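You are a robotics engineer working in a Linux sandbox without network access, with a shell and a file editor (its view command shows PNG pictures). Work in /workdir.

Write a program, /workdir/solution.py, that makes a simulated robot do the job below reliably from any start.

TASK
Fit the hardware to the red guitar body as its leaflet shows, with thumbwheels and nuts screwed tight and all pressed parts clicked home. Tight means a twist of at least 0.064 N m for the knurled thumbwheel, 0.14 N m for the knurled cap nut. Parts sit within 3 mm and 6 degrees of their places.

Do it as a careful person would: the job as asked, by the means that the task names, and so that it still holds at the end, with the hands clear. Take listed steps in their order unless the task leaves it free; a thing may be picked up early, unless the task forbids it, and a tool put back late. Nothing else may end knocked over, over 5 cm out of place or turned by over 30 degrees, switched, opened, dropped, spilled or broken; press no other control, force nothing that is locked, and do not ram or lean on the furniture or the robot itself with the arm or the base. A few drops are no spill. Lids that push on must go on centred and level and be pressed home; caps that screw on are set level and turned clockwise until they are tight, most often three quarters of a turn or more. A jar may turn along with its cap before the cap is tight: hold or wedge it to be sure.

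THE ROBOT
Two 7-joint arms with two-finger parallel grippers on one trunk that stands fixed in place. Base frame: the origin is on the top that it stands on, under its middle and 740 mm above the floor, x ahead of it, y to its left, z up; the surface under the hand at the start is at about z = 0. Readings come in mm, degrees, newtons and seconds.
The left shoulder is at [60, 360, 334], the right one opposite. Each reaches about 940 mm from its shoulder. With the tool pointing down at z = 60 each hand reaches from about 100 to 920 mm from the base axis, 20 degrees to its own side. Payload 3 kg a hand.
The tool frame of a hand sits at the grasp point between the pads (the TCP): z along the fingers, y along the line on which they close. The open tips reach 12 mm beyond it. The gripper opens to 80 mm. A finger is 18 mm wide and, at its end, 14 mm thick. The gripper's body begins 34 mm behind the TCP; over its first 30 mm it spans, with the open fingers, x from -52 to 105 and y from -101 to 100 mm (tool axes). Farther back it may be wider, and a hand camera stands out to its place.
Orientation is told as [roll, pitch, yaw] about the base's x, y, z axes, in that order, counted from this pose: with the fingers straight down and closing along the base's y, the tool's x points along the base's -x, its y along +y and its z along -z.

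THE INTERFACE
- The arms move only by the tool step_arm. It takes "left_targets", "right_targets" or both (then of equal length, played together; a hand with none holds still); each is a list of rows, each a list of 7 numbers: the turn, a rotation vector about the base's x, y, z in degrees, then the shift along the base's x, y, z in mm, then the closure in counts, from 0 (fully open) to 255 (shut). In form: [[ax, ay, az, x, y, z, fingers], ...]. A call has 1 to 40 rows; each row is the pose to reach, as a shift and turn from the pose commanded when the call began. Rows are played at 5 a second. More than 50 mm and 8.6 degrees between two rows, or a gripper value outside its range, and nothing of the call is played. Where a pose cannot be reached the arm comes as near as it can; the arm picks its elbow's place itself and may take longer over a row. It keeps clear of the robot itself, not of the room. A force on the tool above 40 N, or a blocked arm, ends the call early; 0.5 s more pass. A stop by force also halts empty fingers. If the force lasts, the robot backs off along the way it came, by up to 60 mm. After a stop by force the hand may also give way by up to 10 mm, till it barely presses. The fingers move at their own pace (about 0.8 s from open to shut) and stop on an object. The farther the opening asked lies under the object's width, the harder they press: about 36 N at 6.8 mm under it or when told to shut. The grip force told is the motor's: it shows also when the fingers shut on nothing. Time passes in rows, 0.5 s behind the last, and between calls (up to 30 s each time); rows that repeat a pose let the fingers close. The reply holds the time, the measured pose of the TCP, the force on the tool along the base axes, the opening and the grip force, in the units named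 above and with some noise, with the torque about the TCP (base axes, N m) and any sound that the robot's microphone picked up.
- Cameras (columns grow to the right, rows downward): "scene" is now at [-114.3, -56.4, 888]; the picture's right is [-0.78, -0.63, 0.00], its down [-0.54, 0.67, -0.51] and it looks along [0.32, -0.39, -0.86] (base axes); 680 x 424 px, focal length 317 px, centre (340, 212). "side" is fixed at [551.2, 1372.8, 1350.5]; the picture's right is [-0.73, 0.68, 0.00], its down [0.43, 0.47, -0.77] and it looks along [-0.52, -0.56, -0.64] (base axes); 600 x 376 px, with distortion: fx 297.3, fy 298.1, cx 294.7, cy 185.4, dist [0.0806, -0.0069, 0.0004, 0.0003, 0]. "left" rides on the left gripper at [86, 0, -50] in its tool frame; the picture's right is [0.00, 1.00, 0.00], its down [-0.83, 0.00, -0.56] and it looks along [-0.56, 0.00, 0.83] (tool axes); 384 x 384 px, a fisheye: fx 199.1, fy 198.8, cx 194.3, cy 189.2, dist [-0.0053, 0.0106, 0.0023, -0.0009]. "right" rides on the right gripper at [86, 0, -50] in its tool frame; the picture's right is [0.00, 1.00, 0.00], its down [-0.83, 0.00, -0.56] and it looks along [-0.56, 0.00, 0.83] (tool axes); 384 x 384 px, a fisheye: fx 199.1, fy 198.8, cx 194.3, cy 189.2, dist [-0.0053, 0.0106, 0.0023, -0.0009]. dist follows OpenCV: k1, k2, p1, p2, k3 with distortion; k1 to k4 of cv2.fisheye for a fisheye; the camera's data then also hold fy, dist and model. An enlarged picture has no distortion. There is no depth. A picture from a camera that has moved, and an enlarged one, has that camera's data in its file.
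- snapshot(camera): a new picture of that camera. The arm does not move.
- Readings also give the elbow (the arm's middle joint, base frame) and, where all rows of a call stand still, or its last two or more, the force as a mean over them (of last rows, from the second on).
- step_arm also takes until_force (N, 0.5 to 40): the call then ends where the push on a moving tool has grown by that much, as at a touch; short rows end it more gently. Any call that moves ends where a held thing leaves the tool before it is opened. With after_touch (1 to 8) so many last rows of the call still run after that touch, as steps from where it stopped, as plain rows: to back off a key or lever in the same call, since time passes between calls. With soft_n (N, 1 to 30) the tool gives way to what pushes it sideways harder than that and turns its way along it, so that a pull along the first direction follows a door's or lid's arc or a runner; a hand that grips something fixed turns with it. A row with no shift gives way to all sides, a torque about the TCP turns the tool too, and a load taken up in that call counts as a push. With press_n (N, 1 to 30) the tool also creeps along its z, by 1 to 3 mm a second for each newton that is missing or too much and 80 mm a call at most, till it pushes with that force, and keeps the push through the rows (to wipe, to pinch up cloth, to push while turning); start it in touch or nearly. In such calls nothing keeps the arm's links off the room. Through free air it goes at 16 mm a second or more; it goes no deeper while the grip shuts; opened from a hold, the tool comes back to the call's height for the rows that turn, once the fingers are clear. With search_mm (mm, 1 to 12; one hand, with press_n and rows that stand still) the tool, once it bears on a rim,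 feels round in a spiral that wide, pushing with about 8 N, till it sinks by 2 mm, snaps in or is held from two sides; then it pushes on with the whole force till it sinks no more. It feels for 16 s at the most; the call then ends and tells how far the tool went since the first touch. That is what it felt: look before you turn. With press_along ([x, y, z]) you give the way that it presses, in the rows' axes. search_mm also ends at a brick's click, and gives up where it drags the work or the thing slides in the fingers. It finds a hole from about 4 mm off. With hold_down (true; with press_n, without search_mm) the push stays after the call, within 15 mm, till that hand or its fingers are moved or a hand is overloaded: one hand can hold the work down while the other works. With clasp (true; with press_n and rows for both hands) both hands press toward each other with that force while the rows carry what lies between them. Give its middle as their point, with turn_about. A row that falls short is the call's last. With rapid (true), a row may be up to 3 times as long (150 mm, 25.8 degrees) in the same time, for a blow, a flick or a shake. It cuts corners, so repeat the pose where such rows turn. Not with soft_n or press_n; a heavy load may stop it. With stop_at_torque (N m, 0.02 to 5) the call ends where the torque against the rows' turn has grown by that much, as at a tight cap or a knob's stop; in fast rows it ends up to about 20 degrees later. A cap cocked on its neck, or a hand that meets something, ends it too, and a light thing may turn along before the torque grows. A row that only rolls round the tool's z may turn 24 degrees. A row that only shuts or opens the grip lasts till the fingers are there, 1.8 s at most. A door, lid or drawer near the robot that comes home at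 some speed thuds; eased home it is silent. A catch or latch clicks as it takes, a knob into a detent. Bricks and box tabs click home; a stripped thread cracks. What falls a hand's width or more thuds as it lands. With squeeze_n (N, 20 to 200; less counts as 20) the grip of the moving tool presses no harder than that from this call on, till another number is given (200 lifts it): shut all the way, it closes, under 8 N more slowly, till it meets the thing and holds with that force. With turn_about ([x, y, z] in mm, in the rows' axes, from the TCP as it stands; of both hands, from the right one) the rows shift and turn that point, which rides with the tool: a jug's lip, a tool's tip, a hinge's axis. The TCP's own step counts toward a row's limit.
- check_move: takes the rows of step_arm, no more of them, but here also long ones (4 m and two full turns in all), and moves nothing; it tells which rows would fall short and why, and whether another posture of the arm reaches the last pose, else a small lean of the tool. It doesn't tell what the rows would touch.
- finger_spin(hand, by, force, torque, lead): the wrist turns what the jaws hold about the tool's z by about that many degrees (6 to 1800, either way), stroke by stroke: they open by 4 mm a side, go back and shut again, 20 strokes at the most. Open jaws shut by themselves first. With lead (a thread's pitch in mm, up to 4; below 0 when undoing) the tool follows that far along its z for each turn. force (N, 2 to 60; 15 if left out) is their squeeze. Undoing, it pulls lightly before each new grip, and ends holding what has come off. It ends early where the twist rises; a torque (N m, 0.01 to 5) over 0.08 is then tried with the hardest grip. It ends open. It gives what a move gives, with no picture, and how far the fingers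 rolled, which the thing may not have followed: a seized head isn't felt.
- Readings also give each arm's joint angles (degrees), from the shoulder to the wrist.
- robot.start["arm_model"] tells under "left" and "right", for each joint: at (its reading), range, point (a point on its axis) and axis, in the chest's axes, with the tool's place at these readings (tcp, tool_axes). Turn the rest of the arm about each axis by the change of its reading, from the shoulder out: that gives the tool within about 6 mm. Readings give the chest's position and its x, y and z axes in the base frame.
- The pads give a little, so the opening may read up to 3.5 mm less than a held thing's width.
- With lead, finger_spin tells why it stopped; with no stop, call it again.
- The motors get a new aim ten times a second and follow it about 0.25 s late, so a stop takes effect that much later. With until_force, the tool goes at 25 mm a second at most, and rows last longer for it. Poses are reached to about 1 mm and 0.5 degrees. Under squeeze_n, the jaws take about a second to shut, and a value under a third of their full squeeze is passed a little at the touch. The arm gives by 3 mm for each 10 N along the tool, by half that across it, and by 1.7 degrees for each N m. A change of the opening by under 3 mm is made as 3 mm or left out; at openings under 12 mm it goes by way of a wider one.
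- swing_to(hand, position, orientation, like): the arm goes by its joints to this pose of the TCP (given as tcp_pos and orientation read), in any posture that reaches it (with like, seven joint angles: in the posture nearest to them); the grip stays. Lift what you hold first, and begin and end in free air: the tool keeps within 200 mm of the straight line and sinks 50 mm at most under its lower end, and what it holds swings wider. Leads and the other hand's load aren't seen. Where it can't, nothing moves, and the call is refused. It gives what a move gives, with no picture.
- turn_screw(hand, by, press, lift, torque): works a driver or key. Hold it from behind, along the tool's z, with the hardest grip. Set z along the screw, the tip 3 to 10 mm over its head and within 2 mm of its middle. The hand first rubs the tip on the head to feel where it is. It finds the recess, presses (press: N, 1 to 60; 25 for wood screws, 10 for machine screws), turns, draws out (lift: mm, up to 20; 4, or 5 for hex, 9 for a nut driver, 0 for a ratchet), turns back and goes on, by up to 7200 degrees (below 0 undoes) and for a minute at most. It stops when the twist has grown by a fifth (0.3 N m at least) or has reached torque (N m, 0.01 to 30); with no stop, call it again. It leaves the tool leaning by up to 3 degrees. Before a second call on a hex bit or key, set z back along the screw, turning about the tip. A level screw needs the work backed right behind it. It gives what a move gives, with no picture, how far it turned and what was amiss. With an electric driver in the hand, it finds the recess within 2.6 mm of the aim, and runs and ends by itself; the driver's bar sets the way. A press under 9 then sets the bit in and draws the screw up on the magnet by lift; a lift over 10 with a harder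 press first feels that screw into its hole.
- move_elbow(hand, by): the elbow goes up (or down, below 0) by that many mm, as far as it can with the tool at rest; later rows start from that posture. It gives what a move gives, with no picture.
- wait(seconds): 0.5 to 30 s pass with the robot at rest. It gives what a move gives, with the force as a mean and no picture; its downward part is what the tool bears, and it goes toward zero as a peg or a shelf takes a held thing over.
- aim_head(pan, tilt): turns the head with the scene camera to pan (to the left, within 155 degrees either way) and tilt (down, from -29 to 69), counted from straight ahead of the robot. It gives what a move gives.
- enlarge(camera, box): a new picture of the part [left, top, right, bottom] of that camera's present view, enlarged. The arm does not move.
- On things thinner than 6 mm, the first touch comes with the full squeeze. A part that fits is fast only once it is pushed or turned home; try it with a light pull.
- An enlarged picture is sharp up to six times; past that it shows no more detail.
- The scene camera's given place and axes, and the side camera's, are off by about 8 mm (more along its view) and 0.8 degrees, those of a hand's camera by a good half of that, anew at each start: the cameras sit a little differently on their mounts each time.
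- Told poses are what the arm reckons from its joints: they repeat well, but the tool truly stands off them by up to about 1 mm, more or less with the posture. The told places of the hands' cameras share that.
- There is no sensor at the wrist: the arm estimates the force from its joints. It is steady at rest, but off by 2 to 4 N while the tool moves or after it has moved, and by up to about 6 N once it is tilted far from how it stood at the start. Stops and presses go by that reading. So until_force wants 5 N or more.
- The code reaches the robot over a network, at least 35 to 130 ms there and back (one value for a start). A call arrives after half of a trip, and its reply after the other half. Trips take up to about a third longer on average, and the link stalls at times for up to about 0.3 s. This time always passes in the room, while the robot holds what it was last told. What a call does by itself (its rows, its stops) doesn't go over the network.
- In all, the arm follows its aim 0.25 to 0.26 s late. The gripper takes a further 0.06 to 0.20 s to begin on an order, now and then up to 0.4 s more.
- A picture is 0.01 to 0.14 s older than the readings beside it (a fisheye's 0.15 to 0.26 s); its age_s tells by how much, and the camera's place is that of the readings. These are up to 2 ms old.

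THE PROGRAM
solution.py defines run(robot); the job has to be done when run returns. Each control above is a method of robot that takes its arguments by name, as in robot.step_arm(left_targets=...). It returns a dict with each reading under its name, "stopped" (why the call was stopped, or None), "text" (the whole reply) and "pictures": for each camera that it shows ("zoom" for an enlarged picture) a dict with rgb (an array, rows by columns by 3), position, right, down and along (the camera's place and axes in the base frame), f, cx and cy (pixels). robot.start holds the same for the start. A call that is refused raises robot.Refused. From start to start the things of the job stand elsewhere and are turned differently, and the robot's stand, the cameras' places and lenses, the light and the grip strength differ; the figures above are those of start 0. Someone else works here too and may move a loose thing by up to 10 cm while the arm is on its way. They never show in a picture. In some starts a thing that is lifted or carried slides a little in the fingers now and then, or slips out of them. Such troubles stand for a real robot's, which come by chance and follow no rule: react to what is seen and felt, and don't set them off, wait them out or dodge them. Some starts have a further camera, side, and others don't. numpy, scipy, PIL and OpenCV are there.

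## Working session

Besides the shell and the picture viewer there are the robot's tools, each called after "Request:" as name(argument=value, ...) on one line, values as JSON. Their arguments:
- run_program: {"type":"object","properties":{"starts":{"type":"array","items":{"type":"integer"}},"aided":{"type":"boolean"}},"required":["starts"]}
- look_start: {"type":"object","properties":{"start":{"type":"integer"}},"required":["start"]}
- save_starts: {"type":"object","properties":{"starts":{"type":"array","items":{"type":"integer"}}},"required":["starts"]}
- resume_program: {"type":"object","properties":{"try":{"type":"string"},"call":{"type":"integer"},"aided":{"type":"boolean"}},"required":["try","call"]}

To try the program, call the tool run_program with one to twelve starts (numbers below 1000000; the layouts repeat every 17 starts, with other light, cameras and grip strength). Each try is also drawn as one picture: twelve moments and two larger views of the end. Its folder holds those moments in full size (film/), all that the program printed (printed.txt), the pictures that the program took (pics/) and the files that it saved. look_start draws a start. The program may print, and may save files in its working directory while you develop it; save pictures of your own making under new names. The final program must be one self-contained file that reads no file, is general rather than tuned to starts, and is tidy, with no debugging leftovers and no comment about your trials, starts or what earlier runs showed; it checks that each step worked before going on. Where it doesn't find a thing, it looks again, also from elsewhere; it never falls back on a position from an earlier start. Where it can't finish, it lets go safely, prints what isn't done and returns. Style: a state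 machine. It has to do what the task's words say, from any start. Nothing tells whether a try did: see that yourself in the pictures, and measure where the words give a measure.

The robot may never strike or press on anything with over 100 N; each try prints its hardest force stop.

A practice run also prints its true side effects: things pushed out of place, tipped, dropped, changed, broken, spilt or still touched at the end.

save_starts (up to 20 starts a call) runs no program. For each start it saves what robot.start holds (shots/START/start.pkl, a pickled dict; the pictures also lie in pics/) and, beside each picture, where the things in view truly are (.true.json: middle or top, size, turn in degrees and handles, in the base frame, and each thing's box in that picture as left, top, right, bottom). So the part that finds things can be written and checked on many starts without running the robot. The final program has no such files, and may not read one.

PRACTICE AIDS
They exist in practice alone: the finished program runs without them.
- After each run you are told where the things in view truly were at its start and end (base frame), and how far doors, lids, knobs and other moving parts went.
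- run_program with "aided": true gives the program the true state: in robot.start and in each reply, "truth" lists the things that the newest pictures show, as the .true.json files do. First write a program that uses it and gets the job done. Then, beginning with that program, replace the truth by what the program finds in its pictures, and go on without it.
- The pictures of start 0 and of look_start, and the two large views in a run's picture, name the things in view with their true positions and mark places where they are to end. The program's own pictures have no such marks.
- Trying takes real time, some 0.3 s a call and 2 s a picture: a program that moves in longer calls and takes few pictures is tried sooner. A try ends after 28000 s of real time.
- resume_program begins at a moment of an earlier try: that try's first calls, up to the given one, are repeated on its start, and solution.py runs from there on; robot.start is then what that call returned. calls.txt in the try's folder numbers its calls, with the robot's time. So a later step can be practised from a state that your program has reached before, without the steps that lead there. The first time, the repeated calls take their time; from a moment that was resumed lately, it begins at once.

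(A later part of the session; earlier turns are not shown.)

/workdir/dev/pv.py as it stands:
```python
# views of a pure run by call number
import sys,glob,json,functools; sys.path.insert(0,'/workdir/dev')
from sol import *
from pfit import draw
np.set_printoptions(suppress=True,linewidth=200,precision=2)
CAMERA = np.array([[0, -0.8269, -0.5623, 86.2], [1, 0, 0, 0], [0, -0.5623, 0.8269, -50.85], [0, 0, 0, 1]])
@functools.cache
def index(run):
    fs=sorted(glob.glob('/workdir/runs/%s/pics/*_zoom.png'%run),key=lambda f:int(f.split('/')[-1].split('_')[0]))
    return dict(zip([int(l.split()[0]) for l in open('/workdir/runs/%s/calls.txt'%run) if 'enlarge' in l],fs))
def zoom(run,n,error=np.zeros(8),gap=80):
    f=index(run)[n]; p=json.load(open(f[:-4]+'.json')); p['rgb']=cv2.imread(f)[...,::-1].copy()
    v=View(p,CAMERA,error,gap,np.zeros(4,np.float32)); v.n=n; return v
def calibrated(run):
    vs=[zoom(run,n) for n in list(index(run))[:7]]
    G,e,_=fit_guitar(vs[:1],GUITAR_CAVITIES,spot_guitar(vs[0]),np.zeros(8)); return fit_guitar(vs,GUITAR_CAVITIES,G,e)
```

```bash
cd /workdir; cat src/25_parts.py
```

```text
# ---------------------------------------------------------------------------------- the kit

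# The guitar's frame lies on its top, in the middle of the bridge pickup's cavity, with y toward the neck.
GUITAR_TOP = 50.0
OFF_THE_BENCH = 26.0    # what stands higher is on the guitar
GUITAR_OUTLINE = np.array([
    (-114, -154), (-85, -166), (-43, -177), (-24, -178), (20, -178), (51, -175), (74, -168), (108, -154), (127, -138),
    (142, -117), (150, -91), (151, -72), (148, -53), (138, -23), (113, 22), (108, 40), (105, 57), (107, 80), (115, 103),
    (121, 132), (123, 149), (122, 167), (109, 200), (98, 214), (81, 222), (68, 216), (62, 205), (56, 179), (50, 170),
    (42, 165), (34, 179), (25, 184), (0, 187), (-25, 184), (-35, 178), (-43, 152), (-50, 148), (-60, 149), (-75, 168),
    (-85, 177), (-97, 179), (-116, 159), (-120, 140), (-121, 114), (-119, 96), (-111, 65), (-111, 46), (-119, 13),
    (-144, -35), (-151, -65), (-152, -83), (-149, -101), (-141, -123), (-131, -138)], float)
GUITAR_CAVITIES = [patch(0, 0, 71.4, 39.4, 0), patch(0, 88, 71.4, 39.4, 0), patch(-78, 78, 27.9, 49.9, 0),
                   patch(-92, -66, 26.9, 141.6, 0), disc(88, 147, 17.4, 0), disc(-42, -142.8, 14.3, 0)]
NECK_POCKET = patch(0, 154.5, 55, 67, 0)
CAVITY_FLOORS = (*zip(GUITAR_CAVITIES, (-12, -12, -17, -21)), (NECK_POCKET, -15.5))
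GUITAR_FIXTURES = Shape(
    [block for x in (-1, 1) for block in (disc(37 * x, -44, 11, 0, 3.2), disc(37 * x, -44, 4, 3.2, 21),
                                          disc(41 * x, -90, 6, 0, 23.3), disc(41 * x, 0, 3, 0, 5.6),
                                          disc(41 * x, 88, 3, 0, 5.6), disc(-92, -66 + 78.5 * x, 3, 0, 3.5))]
    + [block for x, y in ((-65.7, 120), (-64.9, 39)) for block in (disc(x, y, 13, 0, 5), disc(x, y, 3.5, 5, 10))]
    + [disc(x, y, 22, -50, -21) for x, y in ((-122.5, 55), (116, 66), (1.5, -189.5), (0, 198.5))])
GUARD_OUTLINE = (
    (51.3, 17.9), (48.9, 22.1), (45.3, 25.1), (41.2, 26.9), (34.9, 27.8), (26.5, 27.1), (3.5, 23.5), (-22.1, 21.9),
    (-29.3, 20.8), (-35.7, 18.7), (-40.9, 15.2), (-44.5, 10.9), (-47.3, 6.2), (-49.8, 0.6), (-51.9, -6.2),
    (-53.4, -12.8), (-53.3, -17.5), (-51.6, -21.1), (-47.9, -23.6), (-40.4, -25.3), (-30, -25.9), (3.7, -25.3),
    (33.2, -27.7), (42, -27.2), (47.8, -25.2), (52.2, -20.1), (54.3, -12.8), (54.7, -5.1), (54.4, 3.2), (53, 12.7))
POTS = (-57, -19, 19, 57)
SADDLES = np.arange(-2.5, 3)


@dataclass
class Grip:
    """Two faces of a part that the pads can take, `width` apart; on a round part their `length` is 0.

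    To fit the part, the fingertips go to the height `tips`, up to `near` mm from the faces' middle.
    A grip without that height serves only to move the part. About a round or a `pivot` grip the part can be turned over.
    """
    width: float
    length: float
    foot: float
    top: float
    tips: float = None
    near: float = 0.0
    frame: np.ndarray = field(default_factory=pose)
    pivot: bool = False

    @cached_property
    def face(self):
        """Points midway between the two faces."""
        return np.array([(x, 0, z) for x in np.linspace(-0.5, 0.5, 1 + int(self.length / 3)) * self.length
                         for z in np.linspace(self.foot, self.top, 5)])

    def tipped(self, lie):
        """The grip as it offers itself on a part that lies in the pose `lie`."""
        frame = lie @ self.frame
        along = unit(np.cross(frame[:3, 1], UP))
        frame[:3, 0], frame[:3, 2] = along, np.cross(along, frame[:3, 1])
        frame[:3, 3] = carry(lie @ self.frame, self.face.mean(0))
        face = carry(inverse(frame) @ lie @ self.frame, self.face)
        top = face[:, 2].max()
        grip = Grip(self.width, np.ptp(face[:, 0]), min(-top, top - 9), top, frame=frame, pivot=self.pivot or not self.length)
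        grip.face = face
        return grip


# Colours as they differ from the mat's, on the scale of View.tones: lightness, red over green, green over blue.
STEEL, BLACK, GOLD, CREAM = (0.5, 0.21, -0.05), (-0.4, 0.16, -0.08), (0.1, 0.38, 0.56), (0.5, 0.23, 0.02)
WHITE, NAVY, ORANGE, GLARE = (0.7, 0.2, -0.12), (-0.2, 0.02, -0.28), (-0.1, 0.63, 0.84), (0.6, 0.15, 0.1)
MIRRORED_LACQUER = (-0.4, 1, 0.3)


@dataclass(eq=False)
class Kind:
    """A kind of part. It looks the same after each turn by `symmetry` degrees; 0 stands for a round part.

    It is laid out at the height `rest`. A fingertip can drag it by its `crown`.
    After a fall it may lie turned about its x axis by one of its `rolls`, and show its `hidden` marks and its `dome`.
    """
    name: str
    colour: tuple
    shape: Shape
    symmetry: int
    grips: list
    rest: float = 0.0
    crown: Block = None
    rolls: tuple = ()
    hidden: list = field(default_factory=list)
    dome: list = None

    def __post_init__(self):
        self.upright, self.lie = self, pose()

    @cached_property
    def forms(self):
        """The kind itself, and the other ways in which it can lie on a level floor."""
        return [self, *(Tipped(self, pose(roll=roll)) for roll in self.rolls)]

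    def turns(self, step=10):
        return range(0, 360, self.symmetry or step)

    @property
    def height(self):
        return max(block.top for block in self.shape.blocks + self.shape.marks)

    @property
    def body(self):
        return max(self.shape.blocks, key=lambda block: block.length * block.width)

    @cached_property
    def probes(self):
        """Points on the part that have its colour."""
        rim, normals = self.body.outline()
        return at_height(rim - min(2.2, self.body.width / 12) * normals, self.body.top)

    @cached_property
    def rim(self):
        return self.body.outline(1)

    @property
    def radius(self):
        return max(self.body.length, self.body.width) / 2

    @property
    def tipping_angle(self):
        return np.degrees(np.arctan2(min(self.shape.blocks, key=lambda block: block.foot).width, 0.94 * self.height))

    def skin(self, spacing, levels=2):
        """Points round the part's body, at several heights."""
        return np.vstack([at_height(self.body.outline(spacing)[0], z) for z in np.linspace(0, self.height, levels)])

    def distance(self, points):
        """Room to the side of the part or, counted threefold, above it."""
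        return np.maximum(self.body.distance(points), 3 * (points[..., 2] - self.height))

    @cached_property
    def main_edges(self):
        """The edges that mark the part from high above, and that lie at about one height."""
        points, tangents = self.shape.edges(1e4 * UP)
        main = (np.abs(points[:, 2] - self.body.top - 1.5) < 3) | (self is not self.upright)
        return points[main], tangents[main]


class Tipped(Kind):
    """A kind of part as it lies when it is turned by `tip`, in a frame that is level again."""

    def __init__(self, kind, tip):
        marks = kind.shape.marks + kind.hidden
        shape = DomedShape(kind.body, kind.dome, marks) if kind.dome else Shape(kind.shape.blocks, marks)
        low, high = (bound(carry(tip, shape.corners), 0) for bound in (np.min, np.max))
        lie, over = pose(*-(low + high)[:2] / 2, -low[2]) @ tip, lean(tip) > 175
        box = Block(0, 0, *(high - low)[:2], min(kind.body.corner if over else 2, *(high - low)[:2] / 2), 0, (high - low)[2])
        grips = [grip if kind.symmetry else replace(grip, frame=pose(yaw=90)) for grip in kind.grips]
        if kind.dome:
            end = kind.dome[-1]
            grips.append(Grip(end.top, end.width, -end.width / 4, end.width / 4, frame=pose(z=end.top / 2, roll=90)))
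        grips = [grip.tipped(lie) for grip in grips if abs((lie @ grip.frame)[2, 1]) < 0.45]
        corners = carry(lie, shape.corners)
        ridge = corners[corners[:, 2] > box.top - 0.7, :2]
        crown = patch(*(ridge.min(0) + ridge.max(0)) / 2, *np.ptp(ridge, axis=0) + 3, box.top)
        if not (kind.symmetry or kind.dome) and abs(lie[2, 2]) < 0.65:    # a flange on edge can be pinched at its top
            grips.append(Grip(kind.body.top - kind.body.foot, 8, box.top - 7.5, box.top, frame=pose(crown.x, crown.y)))
        super().__init__(kind.name, kind.colour, TippedShape(box, shape, lie), kind.symmetry if over else 360, grips, crown=crown)
        self.upright, self.lie = kind, lie
        waist = at_height(kind.body.outline()[0], (kind.body.foot + kind.body.top) / 2)
        spots = carry(lie, np.r_[kind.probes, at_height(kind.probes[:, :2], kind.body.foot), waist])
        self.probes = spots[~self.shape.hides(spots, 1e4 * UP)]


def form_of(kind, T):
    """The form in which a part of a kind lies when it has the pose T, and that form's level pose."""
    if kind.symmetry:
        yaw, tip = heading(T), pose(yaw=-heading(T)) @ pose(*-T[:3, 3]) @ T
    else:
        yaw, tip = np.degrees(np.arctan2(T[0, 2], -T[1, 2])), pose(roll=lean(T))
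    if kind.symmetry == 180 and tip[2, 1] < 0:
        yaw, tip = yaw + 180, pose(yaw=180) @ tip @ pose(yaw=180)
    form = next((form for form in kind.forms if lean(tip @ inverse(form.lie)) < max(3, 90 / kind.radius)), None)
    form, middle = form or Tipped(kind, tip), kind.height / 2 * UP
    return form, pose(*carry(T, middle), yaw=yaw) @ pose(*-carry(form.lie, middle))


def holes(spacing, diameter, z, y=0.0):
    return [disc(side * spacing / 2, y, diameter, z) for side in (-1, 1)]


def pickup(name, colour):
    poles = [disc(x, y, 4.6, 20.6) for x in (-25, 25) for y in (-9, 9)]
    return Kind(name, colour, Shape([Block(0, 0, 70, 38, 2, 0, 19.6)], poles), 180,
                [Grip(38, 66, 0, 19.6, 13.5, 10), Grip(70, 34, 0, 19.6, frame=pose(yaw=90), pivot=True)],
                crown=patch(0, 0, 68, 36, 19.6), rolls=(90, 180))


TAILPIECE = Kind("tailpiece", GOLD, Shape([Block(0, 0, 102, 19.2, 9.6, 0, 13)], holes(82, 6.5, 13)), 180,
                 [Grip(19, 82, 0, 13, 2, 12), Grip(13, 70, -9.6, 9.6, frame=pose(z=6.5, roll=90))],
                 crown=patch(0, 0, 94, 17, 13), rolls=(90,), hidden=holes(82, 6.5, 0))
THUMBWHEEL = Kind("thumbwheel", STEEL, Shape([disc(0, 0, 21, 0, 7)], [disc(0, 0, 5.4, 7)]), 0,
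                  [Grip(21, 0, 0, 7, 1.5)], rolls=(90,), hidden=[disc(0, 0, 5.4, 0)])
BRIDGE = Kind("bridge", STEEL, Shape(
    [Block(0, 0, 88.4, 15.2, 7.6, 0, 11)] + [Block(10.4 * k, -0.7 * k, 8.5, 4, 0, 14.4, 14.5) for k in SADDLES],
    holes(74, 4.7, 11) + [patch(10.4 * k, 0, 9.2, 11.5, 11) for k in SADDLES]), 180,
    [Grip(15, 73, 0, 11, 2, 9), Grip(14.5, 50, -3.5, 3.5, frame=pose(z=7.2, roll=90))],
    crown=patch(0, 0, 82, 13, 11), rolls=(90, 180), hidden=holes(74, 4.7, 0))
CAP_NUT = Kind("cap nut", GOLD, Shape([disc(0, 0, 17.4, 0, 13.4)]), 0, [Grip(17.5, 0, 0, 13, 3)],
               crown=disc(0, 0, 10, 15.2), rolls=(90, 180), hidden=[disc(0, 0, 6.3, 0)], dome=[disc(0, 0, 14.2, 15.2)])
BATTERY = Kind("battery", NAVY, Shape([Block(-1.75, 0, 45, 26, 2, 0, 16.6)], [patch(13.35, 0, 10.8, 22.6, 17)]), 360,
               [Grip(26.5, 42, 0, 17, 11, 6), Grip(48.5, 25, 0, 17, frame=pose(yaw=90), pivot=True)],
               crown=patch(-2, 0, 43, 24, 17), rolls=(90, -90, 180))
BLACK_PICKUP, GOLD_PICKUP = pickup("black pickup", BLACK), pickup("gold pickup", GOLD)
PICKGUARD = Kind("pickguard", WHITE,
                 Shape([Plate(0, 0, 106, 50, 15, 0, 3, np.array(GUARD_OUTLINE))], holes(81, 4.3, 3, -13)), 360,
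                 [Grip(48, 6, -3, 3, -2.5, frame=pose(-16, -1.7, yaw=2), pivot=True)],
                 rest=14, rolls=(180,), hidden=holes(81, 4.3, 0, -13))
RING = Kind("pickup ring", CREAM,
            Shape([Block(0, 0, 92, 48, 3, 0, 7)], holes(82, 3.7, 7) + [patch(0, 0, 71.5, 39.4, 7)]), 180,
            [Grip(4.3, 20, 0, 7, 3, frame=pose(y=side * 21.85)) for side in (1, -1)], rest=14)
SWITCH = Kind("toggle switch", CREAM,
              Shape([disc(0, 0, 16, 0, 14), disc(0, 0, 32, 14, 16), disc(0, 0, 15, 16, 25), disc(0, 0, 4, 25, 36)]), 0,
              [Grip(15.5, 0, 16, 25, 17), Grip(4, 0, 25, 36), Grip(32, 0, 14, 16), Grip(16, 0, 0, 14)], rolls=(60, 125))
JACK = Kind("output jack", GOLD,
            Shape([disc(0, 0, 13, 0, 14), disc(0, 0, 30, 14, 16), disc(0, 0, 15.7, 16, 25.2)], [disc(0, 0, 5.6, 25.2)]), 0,
            [Grip(16, 0, 16, 25.2, 17), Grip(30, 0, 14, 16), Grip(13, 0, 0, 14)], rolls=(59, 128, 180))
PANEL = Kind("control panel", STEEL, Shape(
    [Block(0, 0, 170.6, 34.4, 17.2, 12, 14.2)] + [block for x in POTS for block in (
        disc(x, 0, 23, 0, 12), disc(x, 0, 11.5, 14.2, 16.7), disc(x, 0, 5.3, 16.7, 29.5))], holes(157, 3.4, 14.2)), 180,
    [Grip(43.3, 0, 16.7, 29.5, 17.5, frame=pose(yaw=90)), Grip(34, 90, 4, 14.2)], rolls=(65, 133))
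SWITCH_CAP = Kind("switch cap", ORANGE, Shape([disc(0, 0, 10.7, 0, 12.5)], [disc(0, 0, 5, 18)]), 0,
                  [Grip(10.7, 0, 0, 12.5, 4)], rest=22, rolls=(90,), hidden=[disc(0, 0, 4.4, 0)],
                  dome=[disc(0, 0, 9, 15.5), disc(0, 0, 5.4, 18)])
KNOB = Kind("knob", BLACK, Shape([disc(0, 0, 19.6, 0, 14)], [disc(0, 0, 12.2, 18.2)]), 0, [Grip(20, 0, 0, 15, 4)],
            crown=disc(0, 0, 12.2, 18.2), rolls=(90, 180), hidden=[disc(0, 0, 6, 0)],
            dome=[disc(0, 0, 18, 16.3), disc(0, 0, 14, 17.6)])


@dataclass(eq=False)
class Part:
    """A part that has been seen, with its pose in the base frame. It is `sighted` once it was seen from close above."""
    kind: Kind
    pose: np.ndarray
    score: float = 0.0
    sighted: bool = False
    fitted: bool = False
    tries: int = 0

    @property
    def on_its_stand(self):
        return self.kind.rest > 0 and abs(self.pose[2, 3] - self.kind.rest) < 1


@dataclass(eq=False)
class Seat:
    """A part's place in the guitar's frame, and how the part goes in.

    Counted from the seated height, the part meets its posts or its hole at `entry` and first rests at `catch`.
    It is screwed down to `torque`, or it snaps home under the fingertips at `press`: their x, y, yaw and opening.
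    """
    step: int
    kind: Kind
    pose: np.ndarray
    entry: float
    catch: float = 0.0
    torque: float = 0.0
    press: tuple = None
    done: bool = False


def leaflet():
    """The seats in the order of the leaflet's steps."""
    middle = (0, 0, 0, 0)
    return [Seat(2, TAILPIECE, pose(0, -90), 23.3),
            *(Seat(2, THUMBWHEEL, pose(x, -44, 3.2), 17.8, 3.3, torque=0.09) for x in (37, -37)),
            Seat(3, BRIDGE, pose(0, -44, 10.2), 10.8),
            *(Seat(3, CAP_NUT, pose(x, -90, 13), 10.3, 6.4, torque=0.19) for x in (41, -41)),
            Seat(4, BATTERY, pose(-78, 78, -15.6, yaw=-90), 15.6, 5.3),
            Seat(4, BLACK_PICKUP, pose(0, 0, -11), 11),
            Seat(4, GOLD_PICKUP, pose(0, 88, -11), 11),
            Seat(5, PICKGUARD, pose(-78.3, 79.4, 5, yaw=90.55), 5, 1.8, press=(0, -13, 90, 44)),
            Seat(5, RING, pose(0, 0), 8.6, 5.8, press=(0, 0, 90, 74)),
            Seat(5, RING, pose(0, 88), 8.6, 5.8, press=(0, 0, 90, 74)),
            Seat(6, SWITCH, pose(88, 147, -14), 14, 1.5, press=middle),
            Seat(6, JACK, pose(-42, -142.8, -14), 14, 1.5, press=middle),
            Seat(6, PANEL, pose(-92, -66, -12, yaw=90), 12, 1.2, press=(0, 0, 90, 30)),
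            Seat(7, SWITCH_CAP, pose(88, 147, 11), 12, 2, press=middle),
            *(Seat(7, KNOB, pose(-92, -66 + y, 4.7), 12.8, 1.6, press=middle) for y in POTS)]
```

```bash
cd /workdir; python3 - <<'E'
import re,glob,collections
import numpy as np
d=collections.defaultdict(list)
for f in sorted(glob.glob('runs/04[0-4]_*/printed.txt')):
    for l in open(f):
        m=re.search(r'the (.*) is fitted \(([-+.\d]+) mm, ([-.\d]+)\)',l)
        if m: d[m[1]].append((float(m[2]),float(m[3])))
for k,v in d.items():
    v=np.array(v); print(k,len(v),'high',np.percentile(v[:,0],[0,10,50,90,97,100]).round(2),'sure',np.percentile(v[:,1],[0,10,50]).round(2))
E
cat dev/t78.py; cat runs/044_start801/printed.txt
```

```text
tailpiece 10 high [-0.4  -0.31 -0.    0.31  0.37  0.4 ] sure [0.91 0.93 0.97]
thumbwheel 20 high [-0.2  -0.01  0.1   0.31  0.44  0.5 ] sure [0.7  0.76 0.8 ]
bridge 18 high [0.   0.07 0.1  0.23 0.3  0.3 ] sure [0.78 0.82 0.86]
cap nut 18 high [-0.5  -0.3   0.    0.26  0.4   0.4 ] sure [0.51 0.6  0.68]
battery 9 high [-0.9  -0.34 -0.1   0.26  0.43  0.5 ] sure [0.79 0.91 1.02]
black pickup 9 high [-2.   -1.92 -1.6  -1.18 -1.12 -1.1 ] sure [0.71 0.76 0.82]
gold pickup 9 high [-1.6  -1.44 -1.3  -0.82 -0.6  -0.5 ] sure [0.8  0.94 1.02]
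pickguard 9 high [0.2 0.2 0.3 0.4 0.4 0.4] sure [1.11 1.14 1.17]
pickup ring 18 high [0.1  0.17 0.2  0.33 0.4  0.4 ] sure [1.09 1.15 1.19]
toggle switch 9 high [0.  0.  0.2 0.3 0.3 0.3] sure [0.58 0.6  0.64]
output jack 9 high [-0.1 -0.1  0.   0.3  0.3  0.3] sure [0.63 0.64 0.7 ]
control panel 9 high [-0.2  -0.04  0.1   0.2   0.2   0.2 ] sure [0.69 0.69 0.73]
switch cap 9 high [-0.3  -0.22 -0.1   0.1   0.1   0.1 ] sure [0.58 0.58 0.63]
knob 36 high [-0.2   0.    0.1   0.3   0.96  1.  ] sure [0.81 0.82 0.87]
import sys; sys.path.insert(0,'/workdir/dev')
import pv, zv
from pv import *
name=sys.argv[1]; kind={k.name:k for k in (SWITCH_CAP,CAP_NUT,THUMBWHEEL,JACK,KNOB,SWITCH)}[name]; pairs=[]
if kind is SWITCH_CAP:
    for run,ps in (('044_start802',((1525,1534),(1636,1649),(1749,1758))),('044_start803',((2695,2704),(2695,2721),(2825,2833),(2884,2892),(2991,3003),(3109,3120)))):
        e=calibrated(run)[1]; pairs+=[(run,pv.zoom(run,a,e,10),pv.zoom(run,b,e,10)) for a,b in ps]
for f in sorted(glob.glob('/workdir/runs/04[0-3]_*/log.txt')+glob.glob('/workdir/runs/03[5-9]_*/log.txt')):
    run=f.split('/')[-2]; t=open(f).read()
    for m in re.finditer(r'LOCATE %s at .* square .*\n(?:      .*\n)*  \[.*\] PICK \n      #(\d+) see_held.*\n(?:      .*\n)*  \[.*\] CARRY \n(?:      .*\n)*  \[.*\] INSERT \n      #(\d+) see_held'%name,t) if (re:=__import__('re')) else ():
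        try: pairs.append((run,*(zv.zoom(run,int(n),np.zeros(4,np.float32)) for n in m.groups())))
        except Exception as e: pass
grip=kind.grips[0]; held=inverse(make_grasp(grip,0,0,grip.tips).tool)
def fits(view,shape,held,n=3):
    pads = pose(*carry(view.tool, 6 * UP), yaw=heading(view.tool @ pose(yaw=90)) - 90); shifts = dict(x=np.arange(-3, 3.1), z=np.arange(-7, 1.1)); out=[]
    for slides in (offsets(x=[0]), offsets(**shifts), offsets(**shifts, pitch=range(-75, 76, 3)))[:n]:
        T = best_pose([view], shape, pads @ slides @ inverse(pads) @ view.tool @ held)
        T = fit_shape([view], shape, T, pads, (0.5, 0.3, 1.5, 0.5, 4, bool(kind.symmetry)), (2, 1.2, 0.7, 0.4))
        out.append((inverse(view.tool)@T,agreement(view,shape,T)))
    return out
shapes=[kind.shape]+([DomedShape(kind.body,kind.dome,kind.shape.marks)] if kind.dome else [])
for run,a,b in pairs[:int(sys.argv[2])]:
    line='%s %4d'%(run[:3]+run[9:],b.n)
    for shape in shapes:
        (H,s),=fits(a,shape,held,1); line+=' || %.2f:'%s
        for T,s in fits(b,shape,H): line+=' %.2f(%.1f,%2.0f)'%(s,np.linalg.norm(T[:3,3]-H[:3,3]),lean(T@inverse(H)))
    print(line)
PICK (tailpiece): it has slipped out of the fingers
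RAKE (tailpiece): the move fell short: stopped in row 2 (right hand): the held thing left the tool; the commanded pose is now the measured one
NUDGE (tailpiece): the hand did not get down to it
The knob lies tipped by 90 degrees.
The knob lies tipped by 90 degrees.
The knob lies tipped by 90 degrees.
Step 2: the tailpiece is fitted (+0.4 mm, 0.98).
Step 2: the thumbwheel is fitted (+0.4 mm, 0.88).
Step 2: the thumbwheel is fitted (+0.1 mm, 0.85).
Not done: bridge, cap nut, cap nut, battery, black pickup, gold pickup, pickguard, pickup ring, pickup ring, toggle switch, output jack, control panel, switch cap, knob, knob, knob, knob
```

```bash
cd /workdir; cat src/60_grasp.py
```

```text
# ---------------------------------------------------------------------------------- choosing grasps

@dataclass
class Grasp:
    """A way to take a part, or with `push` a way to nudge it: the tool's pose in the part's frame, and its opening.

    A nudge meets the part's side or, as a `drag`, its crown. The arm and its posture are filled in once it is chosen.
    """
    grip: Grip
    tool: np.ndarray
    gap: float
    cost: float
    push: np.ndarray = None
    drag: bool = False
    arm: Arm = None
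    posture: np.ndarray = None


def way_out(room, tools):
    """The tool's shift for each mm that it rises: straight up, but near an arm's foot also outward, along the pads."""
    offsets = tools[..., None, :2, 3] - room.arm_feet
    distances = np.linalg.norm(offsets, axis=-1, keepdims=True)
    outward = (offsets / distances * (distances < 270)).sum(-2)
    along = unit(tools[..., :2, 0])
    slope = np.maximum(0.35, dot(outward, tools[..., :2, 2]) / tools[..., 2, 2])
    sideways = (slope * dot(outward, along))[..., None] * along
    return np.concatenate([sideways, np.ones_like(sideways[..., :1])], -1)


def backed(room, tools, height):
    """Tool poses, drawn back on their way out by a height."""
    tools = tools.copy()
    tools[..., :3, 3] += np.asarray(height)[..., None] * way_out(room, tools)
    return tools


def way_in(arm, tools):
    """The poses from the end of a journey down to the tool's pose."""
    return [backed(arm.room, tools, np.maximum(arm.hover(tools) - tools[..., 2, 3], 42)), backed(arm.room, tools, 35), tools]


def crowding(clearance):
    return np.where(clearance > 0.5, 8, 60) * np.maximum(0, 6 - clearance) ** 2


def bite(grip, tool):
    """How far into the pads a grip's faces reach, for a tool pose in the grip's frame."""
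    x, _, z = ((grip.face - tool[:3, 3]) @ tool[:3, :3]).T
    return np.minimum(9 - np.abs(x), 12 - z).max()


def make_grasp(grip, turn, x, tips, skew=0.0, pitch=0.0, aside=0.0):
    """The grasp at a grip with the hand turned, shifted along the faces, skewed and pitched.

    A hand that stands `aside` opens wider, and draws the part to its middle as it shuts.
    """
    height = tips + 4 * np.cos(np.radians(pitch)) + 9 * abs(np.sin(np.radians(pitch)))
    tool = pose(yaw=turn) @ pose(x, 0, height, yaw=skew, pitch=pitch) @ pose(z=8) @ FINGERS_DOWN
    gap = np.clip((grip.width + 18 * abs(np.sin(np.radians(skew)))) / np.cos(np.radians(skew)) + 7, 14, 80)
    aside = np.clip(aside, gap / 2 - 40, 40 - gap / 2)
    shallow = max(0, (4 if grip.pivot or grip.width < 3 else 5.5) - bite(grip, tool))
    cost = 2 * abs(x) + 0.08 * pitch ** 2 + 0.25 * skew ** 2 + 3 * abs(aside) + 25 * shallow ** 2.5
    return Grasp(grip, grip.frame @ tool @ pose(y=aside), gap + 2 * abs(aside), cost)


def fouling(shape, grasp):
    """How deep the fingers would cut into the parts of a shape that are wider than the grip."""
    x, y, z = np.abs(carry(inverse(grasp.tool), shape.corners) + 50 * UP).T
    return max(0, np.min([10 - x, y - grasp.grip.width / 2 - 2, grasp.gap / 2 + 15 - y, 63 - z], 0).max())


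def end_grasps(kind):
    """The grasps at one end of a long part that let the other end stick out beyond the fingers."""
    grip = kind.grips[0]
    return [replace(make_grasp(grip, turn, grip.length / 2 - 5, 1, pitch=pitch), cost=5 * (52 - pitch))
            for pitch in (52, 48, 44, 38) for turn in (0, 180)]


RAKES = (TAILPIECE, BRIDGE)
LONG_PARTS = (*RAKES, PANEL, RING)
FINGERTIP = box_skin(np.array((-9, 0, 12)), np.array((9, 14.5, 12)), 1.5)


def fingertips(opening):
    """Points on the fingertip that the opening's sign tells, or on both if the opening is small, and the fingers' gap."""
    if abs(opening) < 45:
        return FINGERTIP * (1, 2, 1) - (0, 14.5, 0), 0
    gap = min(abs(opening), 80)
    return (FINGERTIP + (0, gap / 2, 0)) * (1, np.sign(opening), 1), gap


def make_nudge(kind, tips, gap, drag, bearing, length, yaw, pitch, roll, x, y):
    """A stroke that moves a part with the points `tips` of the hand.

    A drag meets the part's crown at x, y; a push comes x across the part's middle, at the height y.
    """
    tool, stroke = pose(yaw=yaw, pitch=pitch, roll=roll) @ FINGERS_DOWN, pose(yaw=bearing)
    tips = carry(tool, tips)
    shift = -np.r_[tips[tips[:, 2] < tips[:, 2].min() + 8, :2].mean(0), tips[:, 2].min()]
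    if drag:
        shift += (kind.crown.x + x * (kind.crown.length / 2 + 8), kind.crown.y + y * (kind.crown.width / 2 + 8), 0)
        outside = np.maximum(kind.crown.distance(tips + shift) + 2, 0)
        nearest = np.argmin(100 * outside + tips[:, 2] + 0.01 * tips @ stroke[:3, 0])
        contact = tips[nearest] + shift
        shift[2] += kind.crown.top - contact[2]
        tipping = kind.body.distance(contact + 0.5 * kind.crown.top * stroke[:3, 0])
        cost = 60 + 150 * (not kind.symmetry) + 150 * outside[nearest] + 40 * max(0, tipping + 1) + 10 * contact[2]
    else:
        rim, normals = (points @ stroke[:2, :2] for points in kind.rim)
        back = np.flatnonzero(normals[:, 0] < -0.05)
        back = back[np.argsort(rim[back, 1])]
        shift += 12 * x * stroke[:3, 1] + (1.2 + abs(y) * (kind.body.top - 3.7)) * UP
        along, across, height = ((tips + shift) @ stroke[:3, :3]).T
        across = across + np.array([[-2.5], [0], [2.5]])
        ahead = (along - np.interp(across, rim[back, 1], rim[back, 0]) - 100 * np.maximum(height - kind.body.top + 2.2, 0)
                 - 10 * np.maximum(np.abs(across) - 0.95 * rim[back[-1], 1], 0))
        met = across[range(3), ahead.argmax(1)]
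        glance = np.maximum(np.abs(np.interp(met, rim[back, 1], normals[back, 1])), np.abs(met) / kind.radius).mean()
        length = min(length, 6 + 7 / (glance + 0.02)) + 3
        shift -= (max(ahead[1].max(), along.min()) + 3) * stroke[:3, 0]
        cost = 400 * glance ** 2 + 4 * height[ahead[1].argmax()] + 150 * max(0, height.min() - kind.body.top + 3)
    tool[:3, 3] = shift
    return Grasp(None, tool, gap, cost + 0.06 * (pitch ** 2 + roll ** 2), push=length * stroke[:3, 0], drag=drag)


def make_topple(form, side, turn, overlap):
    """The drag that rolls a long part over toward its foot, with a fingertip that overlaps the leading edge of its top."""
    _, ahead, height = carry(form.lie, form.shape.shape.corners).T * np.array([[1], [side], [1]])
    top = form.body.top
    contact, pivot = ahead[height > top - 0.7].max() - overlap, ahead[height < 0.7].max()
    tool = pose(0, side * (contact + 9), top + 12, yaw=90 + turn) @ FINGERS_DOWN
    return Grasp(None, tool, 24, 0, push=np.array([0, side * (pivot - contact + 0.7 * top + 2), 0]), drag=True)


PITCHES = np.arange(-70, 71, 2)
DOWNWARD = np.array([-(pose(pitch=pitch) @ FINGERS_DOWN)[2, :3] for pitch in PITCHES])   # in the tool frame


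@cache
def hand_depths():
    """How far the hand reaches below the TCP at each of those pitches."""
    return (np.vstack(hand_skin()) @ DOWNWARD.T).max(0)


def righting(form, grip, held):
    """The least lean with which a held, tipped part can be set down, and the hand's pitch for that; None if it is no gain."""
    part = held @ form.lie
    leans = np.degrees(np.arccos(np.clip(-DOWNWARD @ part[:3, 2], -1, 1)))
    depths = (carry(part, form.shape.shape.corners) @ DOWNWARD.T).max(0)
    leans[(depths < hand_depths() + 1.5) | (leans > 45) & (not grip.pivot)] = np.inf
    best = np.argmin(leans + 0.4 * np.maximum(np.abs(PITCHES) - 52, 0))
    return (leans[best], PITCHES[best]) if leans[best] < lean(form.lie) else (lean(form.lie), None)


def cheapest(arm, options, rolling=False, onward=lambda item: []):
    """Of (cost, tool pose, item) options, the one that the arm does best: its whole cost, posture and item."""
    best, tried = (np.inf, None, None), []
    for cost, tool, item in sorted(options, key=lambda option: option[0]):
        if cost + 40 > best[0] or len(tried) > 60:
            break
        if any(np.abs(tool - other)[:3, :3].max() < 0.06 and apart(tool, other) < 5 for other in tried):
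            continue
        posture, effort = arm.plan(*way_in(arm, tool), *onward(item), rolling=rolling)
        tried.append(tool)
        if cost + effort < best[0]:
            best = cost + effort, posture, item
    return best


class Approach:
    """Finds the best way to get at a part among its surroundings."""

    def __init__(self, arms, room, part, random):
        self.arms, self.room, self.part, self.random = arms, room, part, random
        self.relief = Relief(room, part.pose[:3, 3], part)

    def best_of(self, arm, grasps, surcharge=0):
        def onward(grasp):
            return [] if grasp.push is None else way_in(arm, self.part.pose @ pose(*grasp.push) @ grasp.tool)[::-1]

        options = [(grasp.cost, self.part.pose @ grasp.tool, grasp) for grasp in grasps if grasp.cost < 1200]
        cost, posture, grasp = cheapest(arm, options, onward=onward)
        return replace(grasp or Grasp(None, None, 0, 0), cost=cost + surcharge, arm=arm, posture=posture)

    def to_fit(self):
        """The best grasp for fitting the part; its cost is infinite if there is none."""
        return self.best_of(self.arms[0], self.square(self.arms[0]))

    def to_move(self):
        """The best grasp for getting the part to a better place."""
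        best = self.to_fit()
        for surcharge, arm in zip((0, 100), self.arms):
            if best.cost > surcharge + 150:
                best = min(best, self.best_of(arm, self.slanted(arm), surcharge), key=lambda grasp: grasp.cost)
        return best

    def to_topple(self):
        """The best stroke for rolling a long part toward its foot."""
        form, best = self.part.kind, Grasp(None, None, 0, np.inf)
        if form.upright in LONG_PARTS and lean(form.lie) > 45 and abs(form.lie[2, 0]) < 0.2:
            strokes = [make_topple(form, side, turn, (4, 5.5, 7)[self.part.tries % 3])
                       for side in (1, -1) for turn in (0, 180) if side * form.lie[2, 1] > -0.1]
            tools, gaps = self.part.pose @ np.array([stroke.tool for stroke in strokes]), np.full(len(strokes), strokes[0].gap)
            for surcharge, arm in zip((0, 100), self.arms):
                for stroke, cost in zip(strokes, self.hardship(arm, tools, gaps, None)):
                    landing = carry(self.part.pose @ pose(*1.2 * stroke.push), at_height(form.rim[0], 2))
                    stroke.cost = cost + crowding(self.relief.distance(landing).min()) + 300 * (self.part.pose[2, 3] > 3)
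                best = min(best, self.best_of(arm, strokes, surcharge), key=lambda grasp: grasp.cost)
        return best

    def to_nudge(self, best):
        """The best stroke of the fingertips, unless the grasp `best` is better."""
        for surcharge, arm in zip((300, 400), self.arms):
            if best.cost > surcharge + 150:
                nudges = [nudge for drag in {False, bool(self.part.kind.crown)} for nudge in self.nudges(arm, fingertips, drag)]
                best = min(best, self.best_of(arm, nudges, surcharge), key=lambda grasp: grasp.cost)
        return best

    def to_wield(self):
        """The best grasp for using the part as a rake."""
        return self.best_of(self.arms[0], self.weigh(self.arms[0], end_grasps(self.part.kind), self.part))

    def to_rake(self, rake, held):
        """The best stroke with the far end of a held part. Each try that has left the part where it is makes it dearer."""
        skin = carry(held, rake.skin(1.5, 7))
        end, arm = skin[skin[:, 2] > skin[:, 2].max() - 22], self.arms[0].carrying(carry(held, rake.skin(8)))
        in_vain = sum(apart(place, self.part.pose) < 4 for place, _ in self.room.tried)
        return self.best_of(arm, self.nudges(arm, lambda _: (end, rake.body.width), False), 70 * in_vain)

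    def is_within_grasp(self):
        """Whether the right hand, once it is empty, will get round the part with ease."""
        arm = self.arms[0].carrying()
        return self.best_of(arm, self.slanted(arm)).cost < 280

    def elbow_room(self, tool, gap):
        """The shortest shift that frees the held part and the fingers from what they touch, or lie under."""
        rim = carry(self.part.pose, at_height(self.part.kind.body.outline()[0], self.part.kind.body.top))
        shifts = ground_grid((0, 0), 8, 2, 0).reshape(-1, 3)
        free = np.minimum(self.relief.distance(rim + shifts[:, None]).min(1),
                          self.relief.clearance(np.array([pose(*shift) for shift in shifts]) @ tool, gap))
        return shifts[np.argmax(np.minimum(free, 2) - 0.2 * np.linalg.norm(shifts, axis=1))]

    def hardship(self, arm, tools, gaps, part):
        """What tool poses cost for passing things narrowly, for being out of reach and for having been tried in vain."""
        hover, near, _ = way_in(arm, tools)
        clearance = self.relief.clearance(tools, gaps, part, arm.load)
        slanted = (np.linalg.norm(near[:, :2, 3] - tools[:, :2, 3], axis=1) > 1) & (clearance > 0)
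        if slanted.any():
            passing = self.relief.clearance((tools + 0.7 * (near - tools))[slanted], gaps[slanted], load=arm.load)
            clearance[slanted] = np.minimum(clearance[slanted], passing)
        cost = crowding(clearance) + crowding(np.minimum(arm.kinematics.reach(tools), arm.kinematics.reach(hover)) + 3)
        for place, tried in self.room.tried:
            if apart(place, self.part.pose) < 4:
                cost += 200 * np.exp(-np.square(tools - tried)[:, :3, :3].sum((1, 2)) / 0.1)
        return cost

    def weigh(self, arm, grasps, part):
        """Adds to each grasp's cost what its surroundings make it cost, also by hiding the part from the camera."""
        if not grasps:
            return []
        tools = part.pose @ np.array([grasp.tool for grasp in grasps])
        gaps, widths = np.array([(grasp.gap, grasp.grip.width) for grasp in grasps]).T
        top = carry(part.pose, part.kind.body.top * UP)
        eyes = (backed(self.room, tools, 40) @ arm.mount)[:, None, :3, 3]
        blind = self.relief.distance(top + np.arange(10, 90, 8)[:, None] * unit(eyes - top)).min(1) < 0
        shutting = np.minimum(self.relief.finger_clearance(tools, widths), self.relief.finger_clearance(tools, 0 * widths))
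        costs = self.hardship(arm, tools, gaps, part) + crowding(shutting + 4)
        for grasp, cost in zip(grasps, costs + 70 * blind):
            grasp.cost += cost
        return grasps

    def square(self, arm):
        """The grasps that serve to fit the part."""
        kind, lowest = self.part.kind, 0.9 - self.part.pose[2, 3]
        grasps = [replace(make_grasp(grip, turn, x, max(grip.tips, lowest)), cost=2 * abs(x))
                  for grip in kind.grips if grip.tips is not None
                  for turn in range(0, 360, 180 if kind.symmetry else 10) for x in {0, grip.near, -grip.near}]
        return self.weigh(arm, grasps, self.part)

    def breed(self, first, spread, make, brood=250):
        """Draws values about the first ones, then again and again about the best; keeps one for each way of the hand."""
        means, best = first, {}
        for narrowing in (1, *np.geomspace(0.5, 0.02, 11)):
            values = means + narrowing * spread * self.random.normal(size=means.shape)
            for row, grasp in zip(values, itertools.chain(*map(make, np.array_split(values, len(values) // 250)))):
                way = tuple(np.round(grasp.tool[:2, :3] * (0, 3, 6)).ravel())
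                if way not in best or grasp.cost < best[way][0].cost:
                    best[way] = grasp, row
            ranked = sorted(best.values(), key=lambda entry: entry[0].cost)
            means = np.resize([row for _, row in ranked[:int(8 + 60 * narrowing)]], (brood, len(spread)))
        return [grasp for grasp, _ in ranked]

    def slanted(self, arm):
        """Grasps for a tight place, or for a part that has to be turned back up."""
        kind = self.part.kind
        grips = [grip for grip in kind.grips if abs(grip.frame[2, 1]) < 0.45]
        if not grips:
            return []

        def make(index, turn, x, rise, skew, pitch, aside):
            grip = grips[int(index)]
            tips = grip.foot + 1 + np.clip(rise, 0, 1) * (grip.top - grip.foot - 3)
            swivels = (grip.length > (0 if kind.upright.dome else grip.width)
                       and (kind is kind.upright or not kind.upright.symmetry))
            grasp = make_grasp(grip, turn, x * (grip.length + 14), tips, swivels * np.clip(skew, -40, 40),
                               np.clip(pitch, -56, 56), aside - np.clip(aside, -10, 10))
            if kind.upright in (SWITCH, JACK, PANEL):
                grasp.cost += 60 * fouling(kind.upright.shape, replace(grasp, tool=inverse(kind.lie) @ grasp.tool)) ** 2
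            if kind is not kind.upright and any(other.pivot for other in grips):
                left = righting(kind, grip, inverse(grasp.tool))[0]
                falls_back = 0.6 * kind.upright.tipping_angle < left and lean(kind.lie) < 110
                grasp.cost += min(0, 6 * (max(left, 8) - max(lean(kind.lie) - 75, 8)) + 120 * falls_back - 300)
            return grasp

        first = np.array([(k % len(grips), 180 * self.random.integers(2), 0, 0.3, 0, 0, 0) for k in range(1000)])
        spread = np.array([0, 120 * (not kind.symmetry), 0.3, 0.4, 18, 25, 20])
        return self.breed(first, spread, lambda values: self.weigh(arm, [make(*row) for row in values], self.part))

    @cached_property
    def way_to_go(self):
        """A plan that tells how far the part has to slide from each cell till it lies in the open."""
        centre, room = self.part.pose[:3, 3], self.room
        grid = ground_grid(centre, 300, 3, centre[2] + 1)
        free = Relief(room, centre, self.part, cell=1).distance(grid, floor=False) - self.part.kind.body.width / 2
        in_the_open = (free > 35) & (room.distance(grid + 60 * UP) > 90) & (room.from_feet(grid) > 130)
        step = np.float32(np.where(free > -3, 3 + np.clip(6 - free, 0, 6), 300))
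        far = np.float32(~in_the_open) * 1e4
        for _ in range(140):
            straight, diagonal = (cv2.erode(far, cv2.getStructuringElement(shape, (3, 3)))
                                  for shape in (cv2.MORPH_CROSS, cv2.MORPH_RECT))
            far = np.minimum(far, np.minimum(straight + step, diagonal + 1.41 * step))
        return far

    def nudges(self, arm, tips, drag):
        """Strokes along a free way that bring the part nearer to the open. `tips` gives what makes them, for an opening."""
        part, kind = self.part, self.part.kind
        rim = carry(part.pose, at_height(kind.body.outline(4)[0], 2))
        touching = min(self.relief.distance(rim).min(), 2)

        def make(values):
            values = np.clip(values, (-90, -np.inf, 6, -np.inf, -45, -30, -1.2, -1), (90, np.inf, 90, np.inf, 45, 30, 1.2, 1))
            nudges = [make_nudge(kind, *tips(row[0]), drag, *row[1:]) for row in values]
            tools, gaps = part.pose @ np.array([nudge.tool for nudge in nudges]), np.array([nudge.gap for nudge in nudges])
            strokes = np.array([nudge.push for nudge in nudges]) @ part.pose[:3, :3].T
            slides = strokes - 3 * unit(strokes) * (not drag)
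            gains = self.way_to_go[100, 100] - pick(self.way_to_go, 100 + slides[:, 1::-1] / 3)[:, 0]
            free = self.relief.distance(rim + slides[:, None] * np.linspace(0.1, 1, 7)[:, None, None, None]).min((0, 2))
            costs = (np.array([nudge.cost for nudge in nudges]) + 3000 / np.maximum(gains, 2) + 10 * np.maximum(0, 2 - gains)
                     + 100 * np.maximum(0, touching - 0.7 - free))
            worst = self.hardship(arm, tools, gaps, part)
            for share in (1, 0.5, 0.25, 0.75):
                hopeful = costs + worst < 2500
                if hopeful.any():
                    moved = tools[hopeful]
                    moved[:, :3, 3] += share * strokes[hopeful]
                    worst[hopeful] = np.maximum(worst[hopeful], self.hardship(arm, moved, gaps[hopeful], None))
            for nudge, cost in zip(nudges, costs + worst):
                nudge.cost = cost
            return nudges

        return self.breed(np.tile((0, 0, 25, 0, 0, 0, 0, 0), (3000, 1)), np.array([60, 120, 25, 120, 18, 9, 0.5, 0.5]), make, 500)


def choose_spot(arm, taker, room, part, held, gap, uses, random):
    """A roomy place on the mat for a held part: the arm's posture above it and the part's pose there, or None for both.

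    Each of the `uses` is a choice of grasps; the arm `taker` will be able to make one of each there.
    """
    centre = carry(room.guitar, np.array([0.0, 60, -GUITAR_TOP]))
    relief, body = Relief(room, centre, part, cell=2), part.kind.body

    def room_around(points):
        return np.minimum(relief.distance(points, floor=False), room.distance(points + 150 * UP) - 40)

    def ease_of(spots, grasp):
        tools = spots @ grasp.tool
        return np.minimum(relief.clearance(tools, gap), taker.kinematics.reach(tools))

    def serves(spot):
        return all(any(ease_of(spot[None], grasp) > 2 and taker.plan(*way_in(taker, spot @ grasp.tool))[1] < 250
                       for grasp in use) for use in uses)

    middles = ground_grid(centre, (330, 420), 20, 1).reshape(-1, 3)
    middles = middles[room_around(middles) > body.width / 2 + 12]
    spots = np.array([pose(x, y, yaw=yaw) for x, y, _ in middles for yaw in range(0, 360, 30)])
    middles, around = spots[:, :3, 3], room_around(carry(spots, at_height(body.outline(15)[0], 1))).min(1)
    costs = 3 * np.maximum(0, [75 - around, np.abs(np.linalg.norm(middles[:, :2] - taker.foot, axis=1) - 520) - 190,
                               110 - middles[:, 0], 200 - room.from_feet(middles)]).sum(0)
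    way = np.linspace(middles, part.pose[:3, 3], 8)[:-1] * (1, 1, 0) + (GUITAR_TOP - 2) * UP
    costs += 0.08 * np.linalg.norm(middles - part.pose[:3, 3], axis=1) + 70 * (relief.distance(way) < 0).any(0)
    costs += 30 * random.random(len(costs))
    order = np.argsort(costs)
    order = order[(around[order] > 12) & (arm.kinematics.reach(spots[order] @ inverse(held)) > 5)][:1500]
    for batch in np.array_split(order, 15) if len(order) > 15 else ():
        free = np.min([relief.clearance(spots[batch] @ inverse(held), gap)]
                      + [np.max([ease_of(spots[batch], grasp) for grasp in use], 0) for use in uses], 0)
        ranked = sorted(zip((costs[batch] + crowding(free - 4))[free > 2], batch[free > 2]))[:25]
        options = ((cost, spots[k] @ inverse(held), spots[k]) for cost, k in ranked if serves(spots[k]))
        _, posture, spot = cheapest(arm, list(itertools.islice(options, 8)))
        if spot is not None:
            return posture, spot
    return None, None
```

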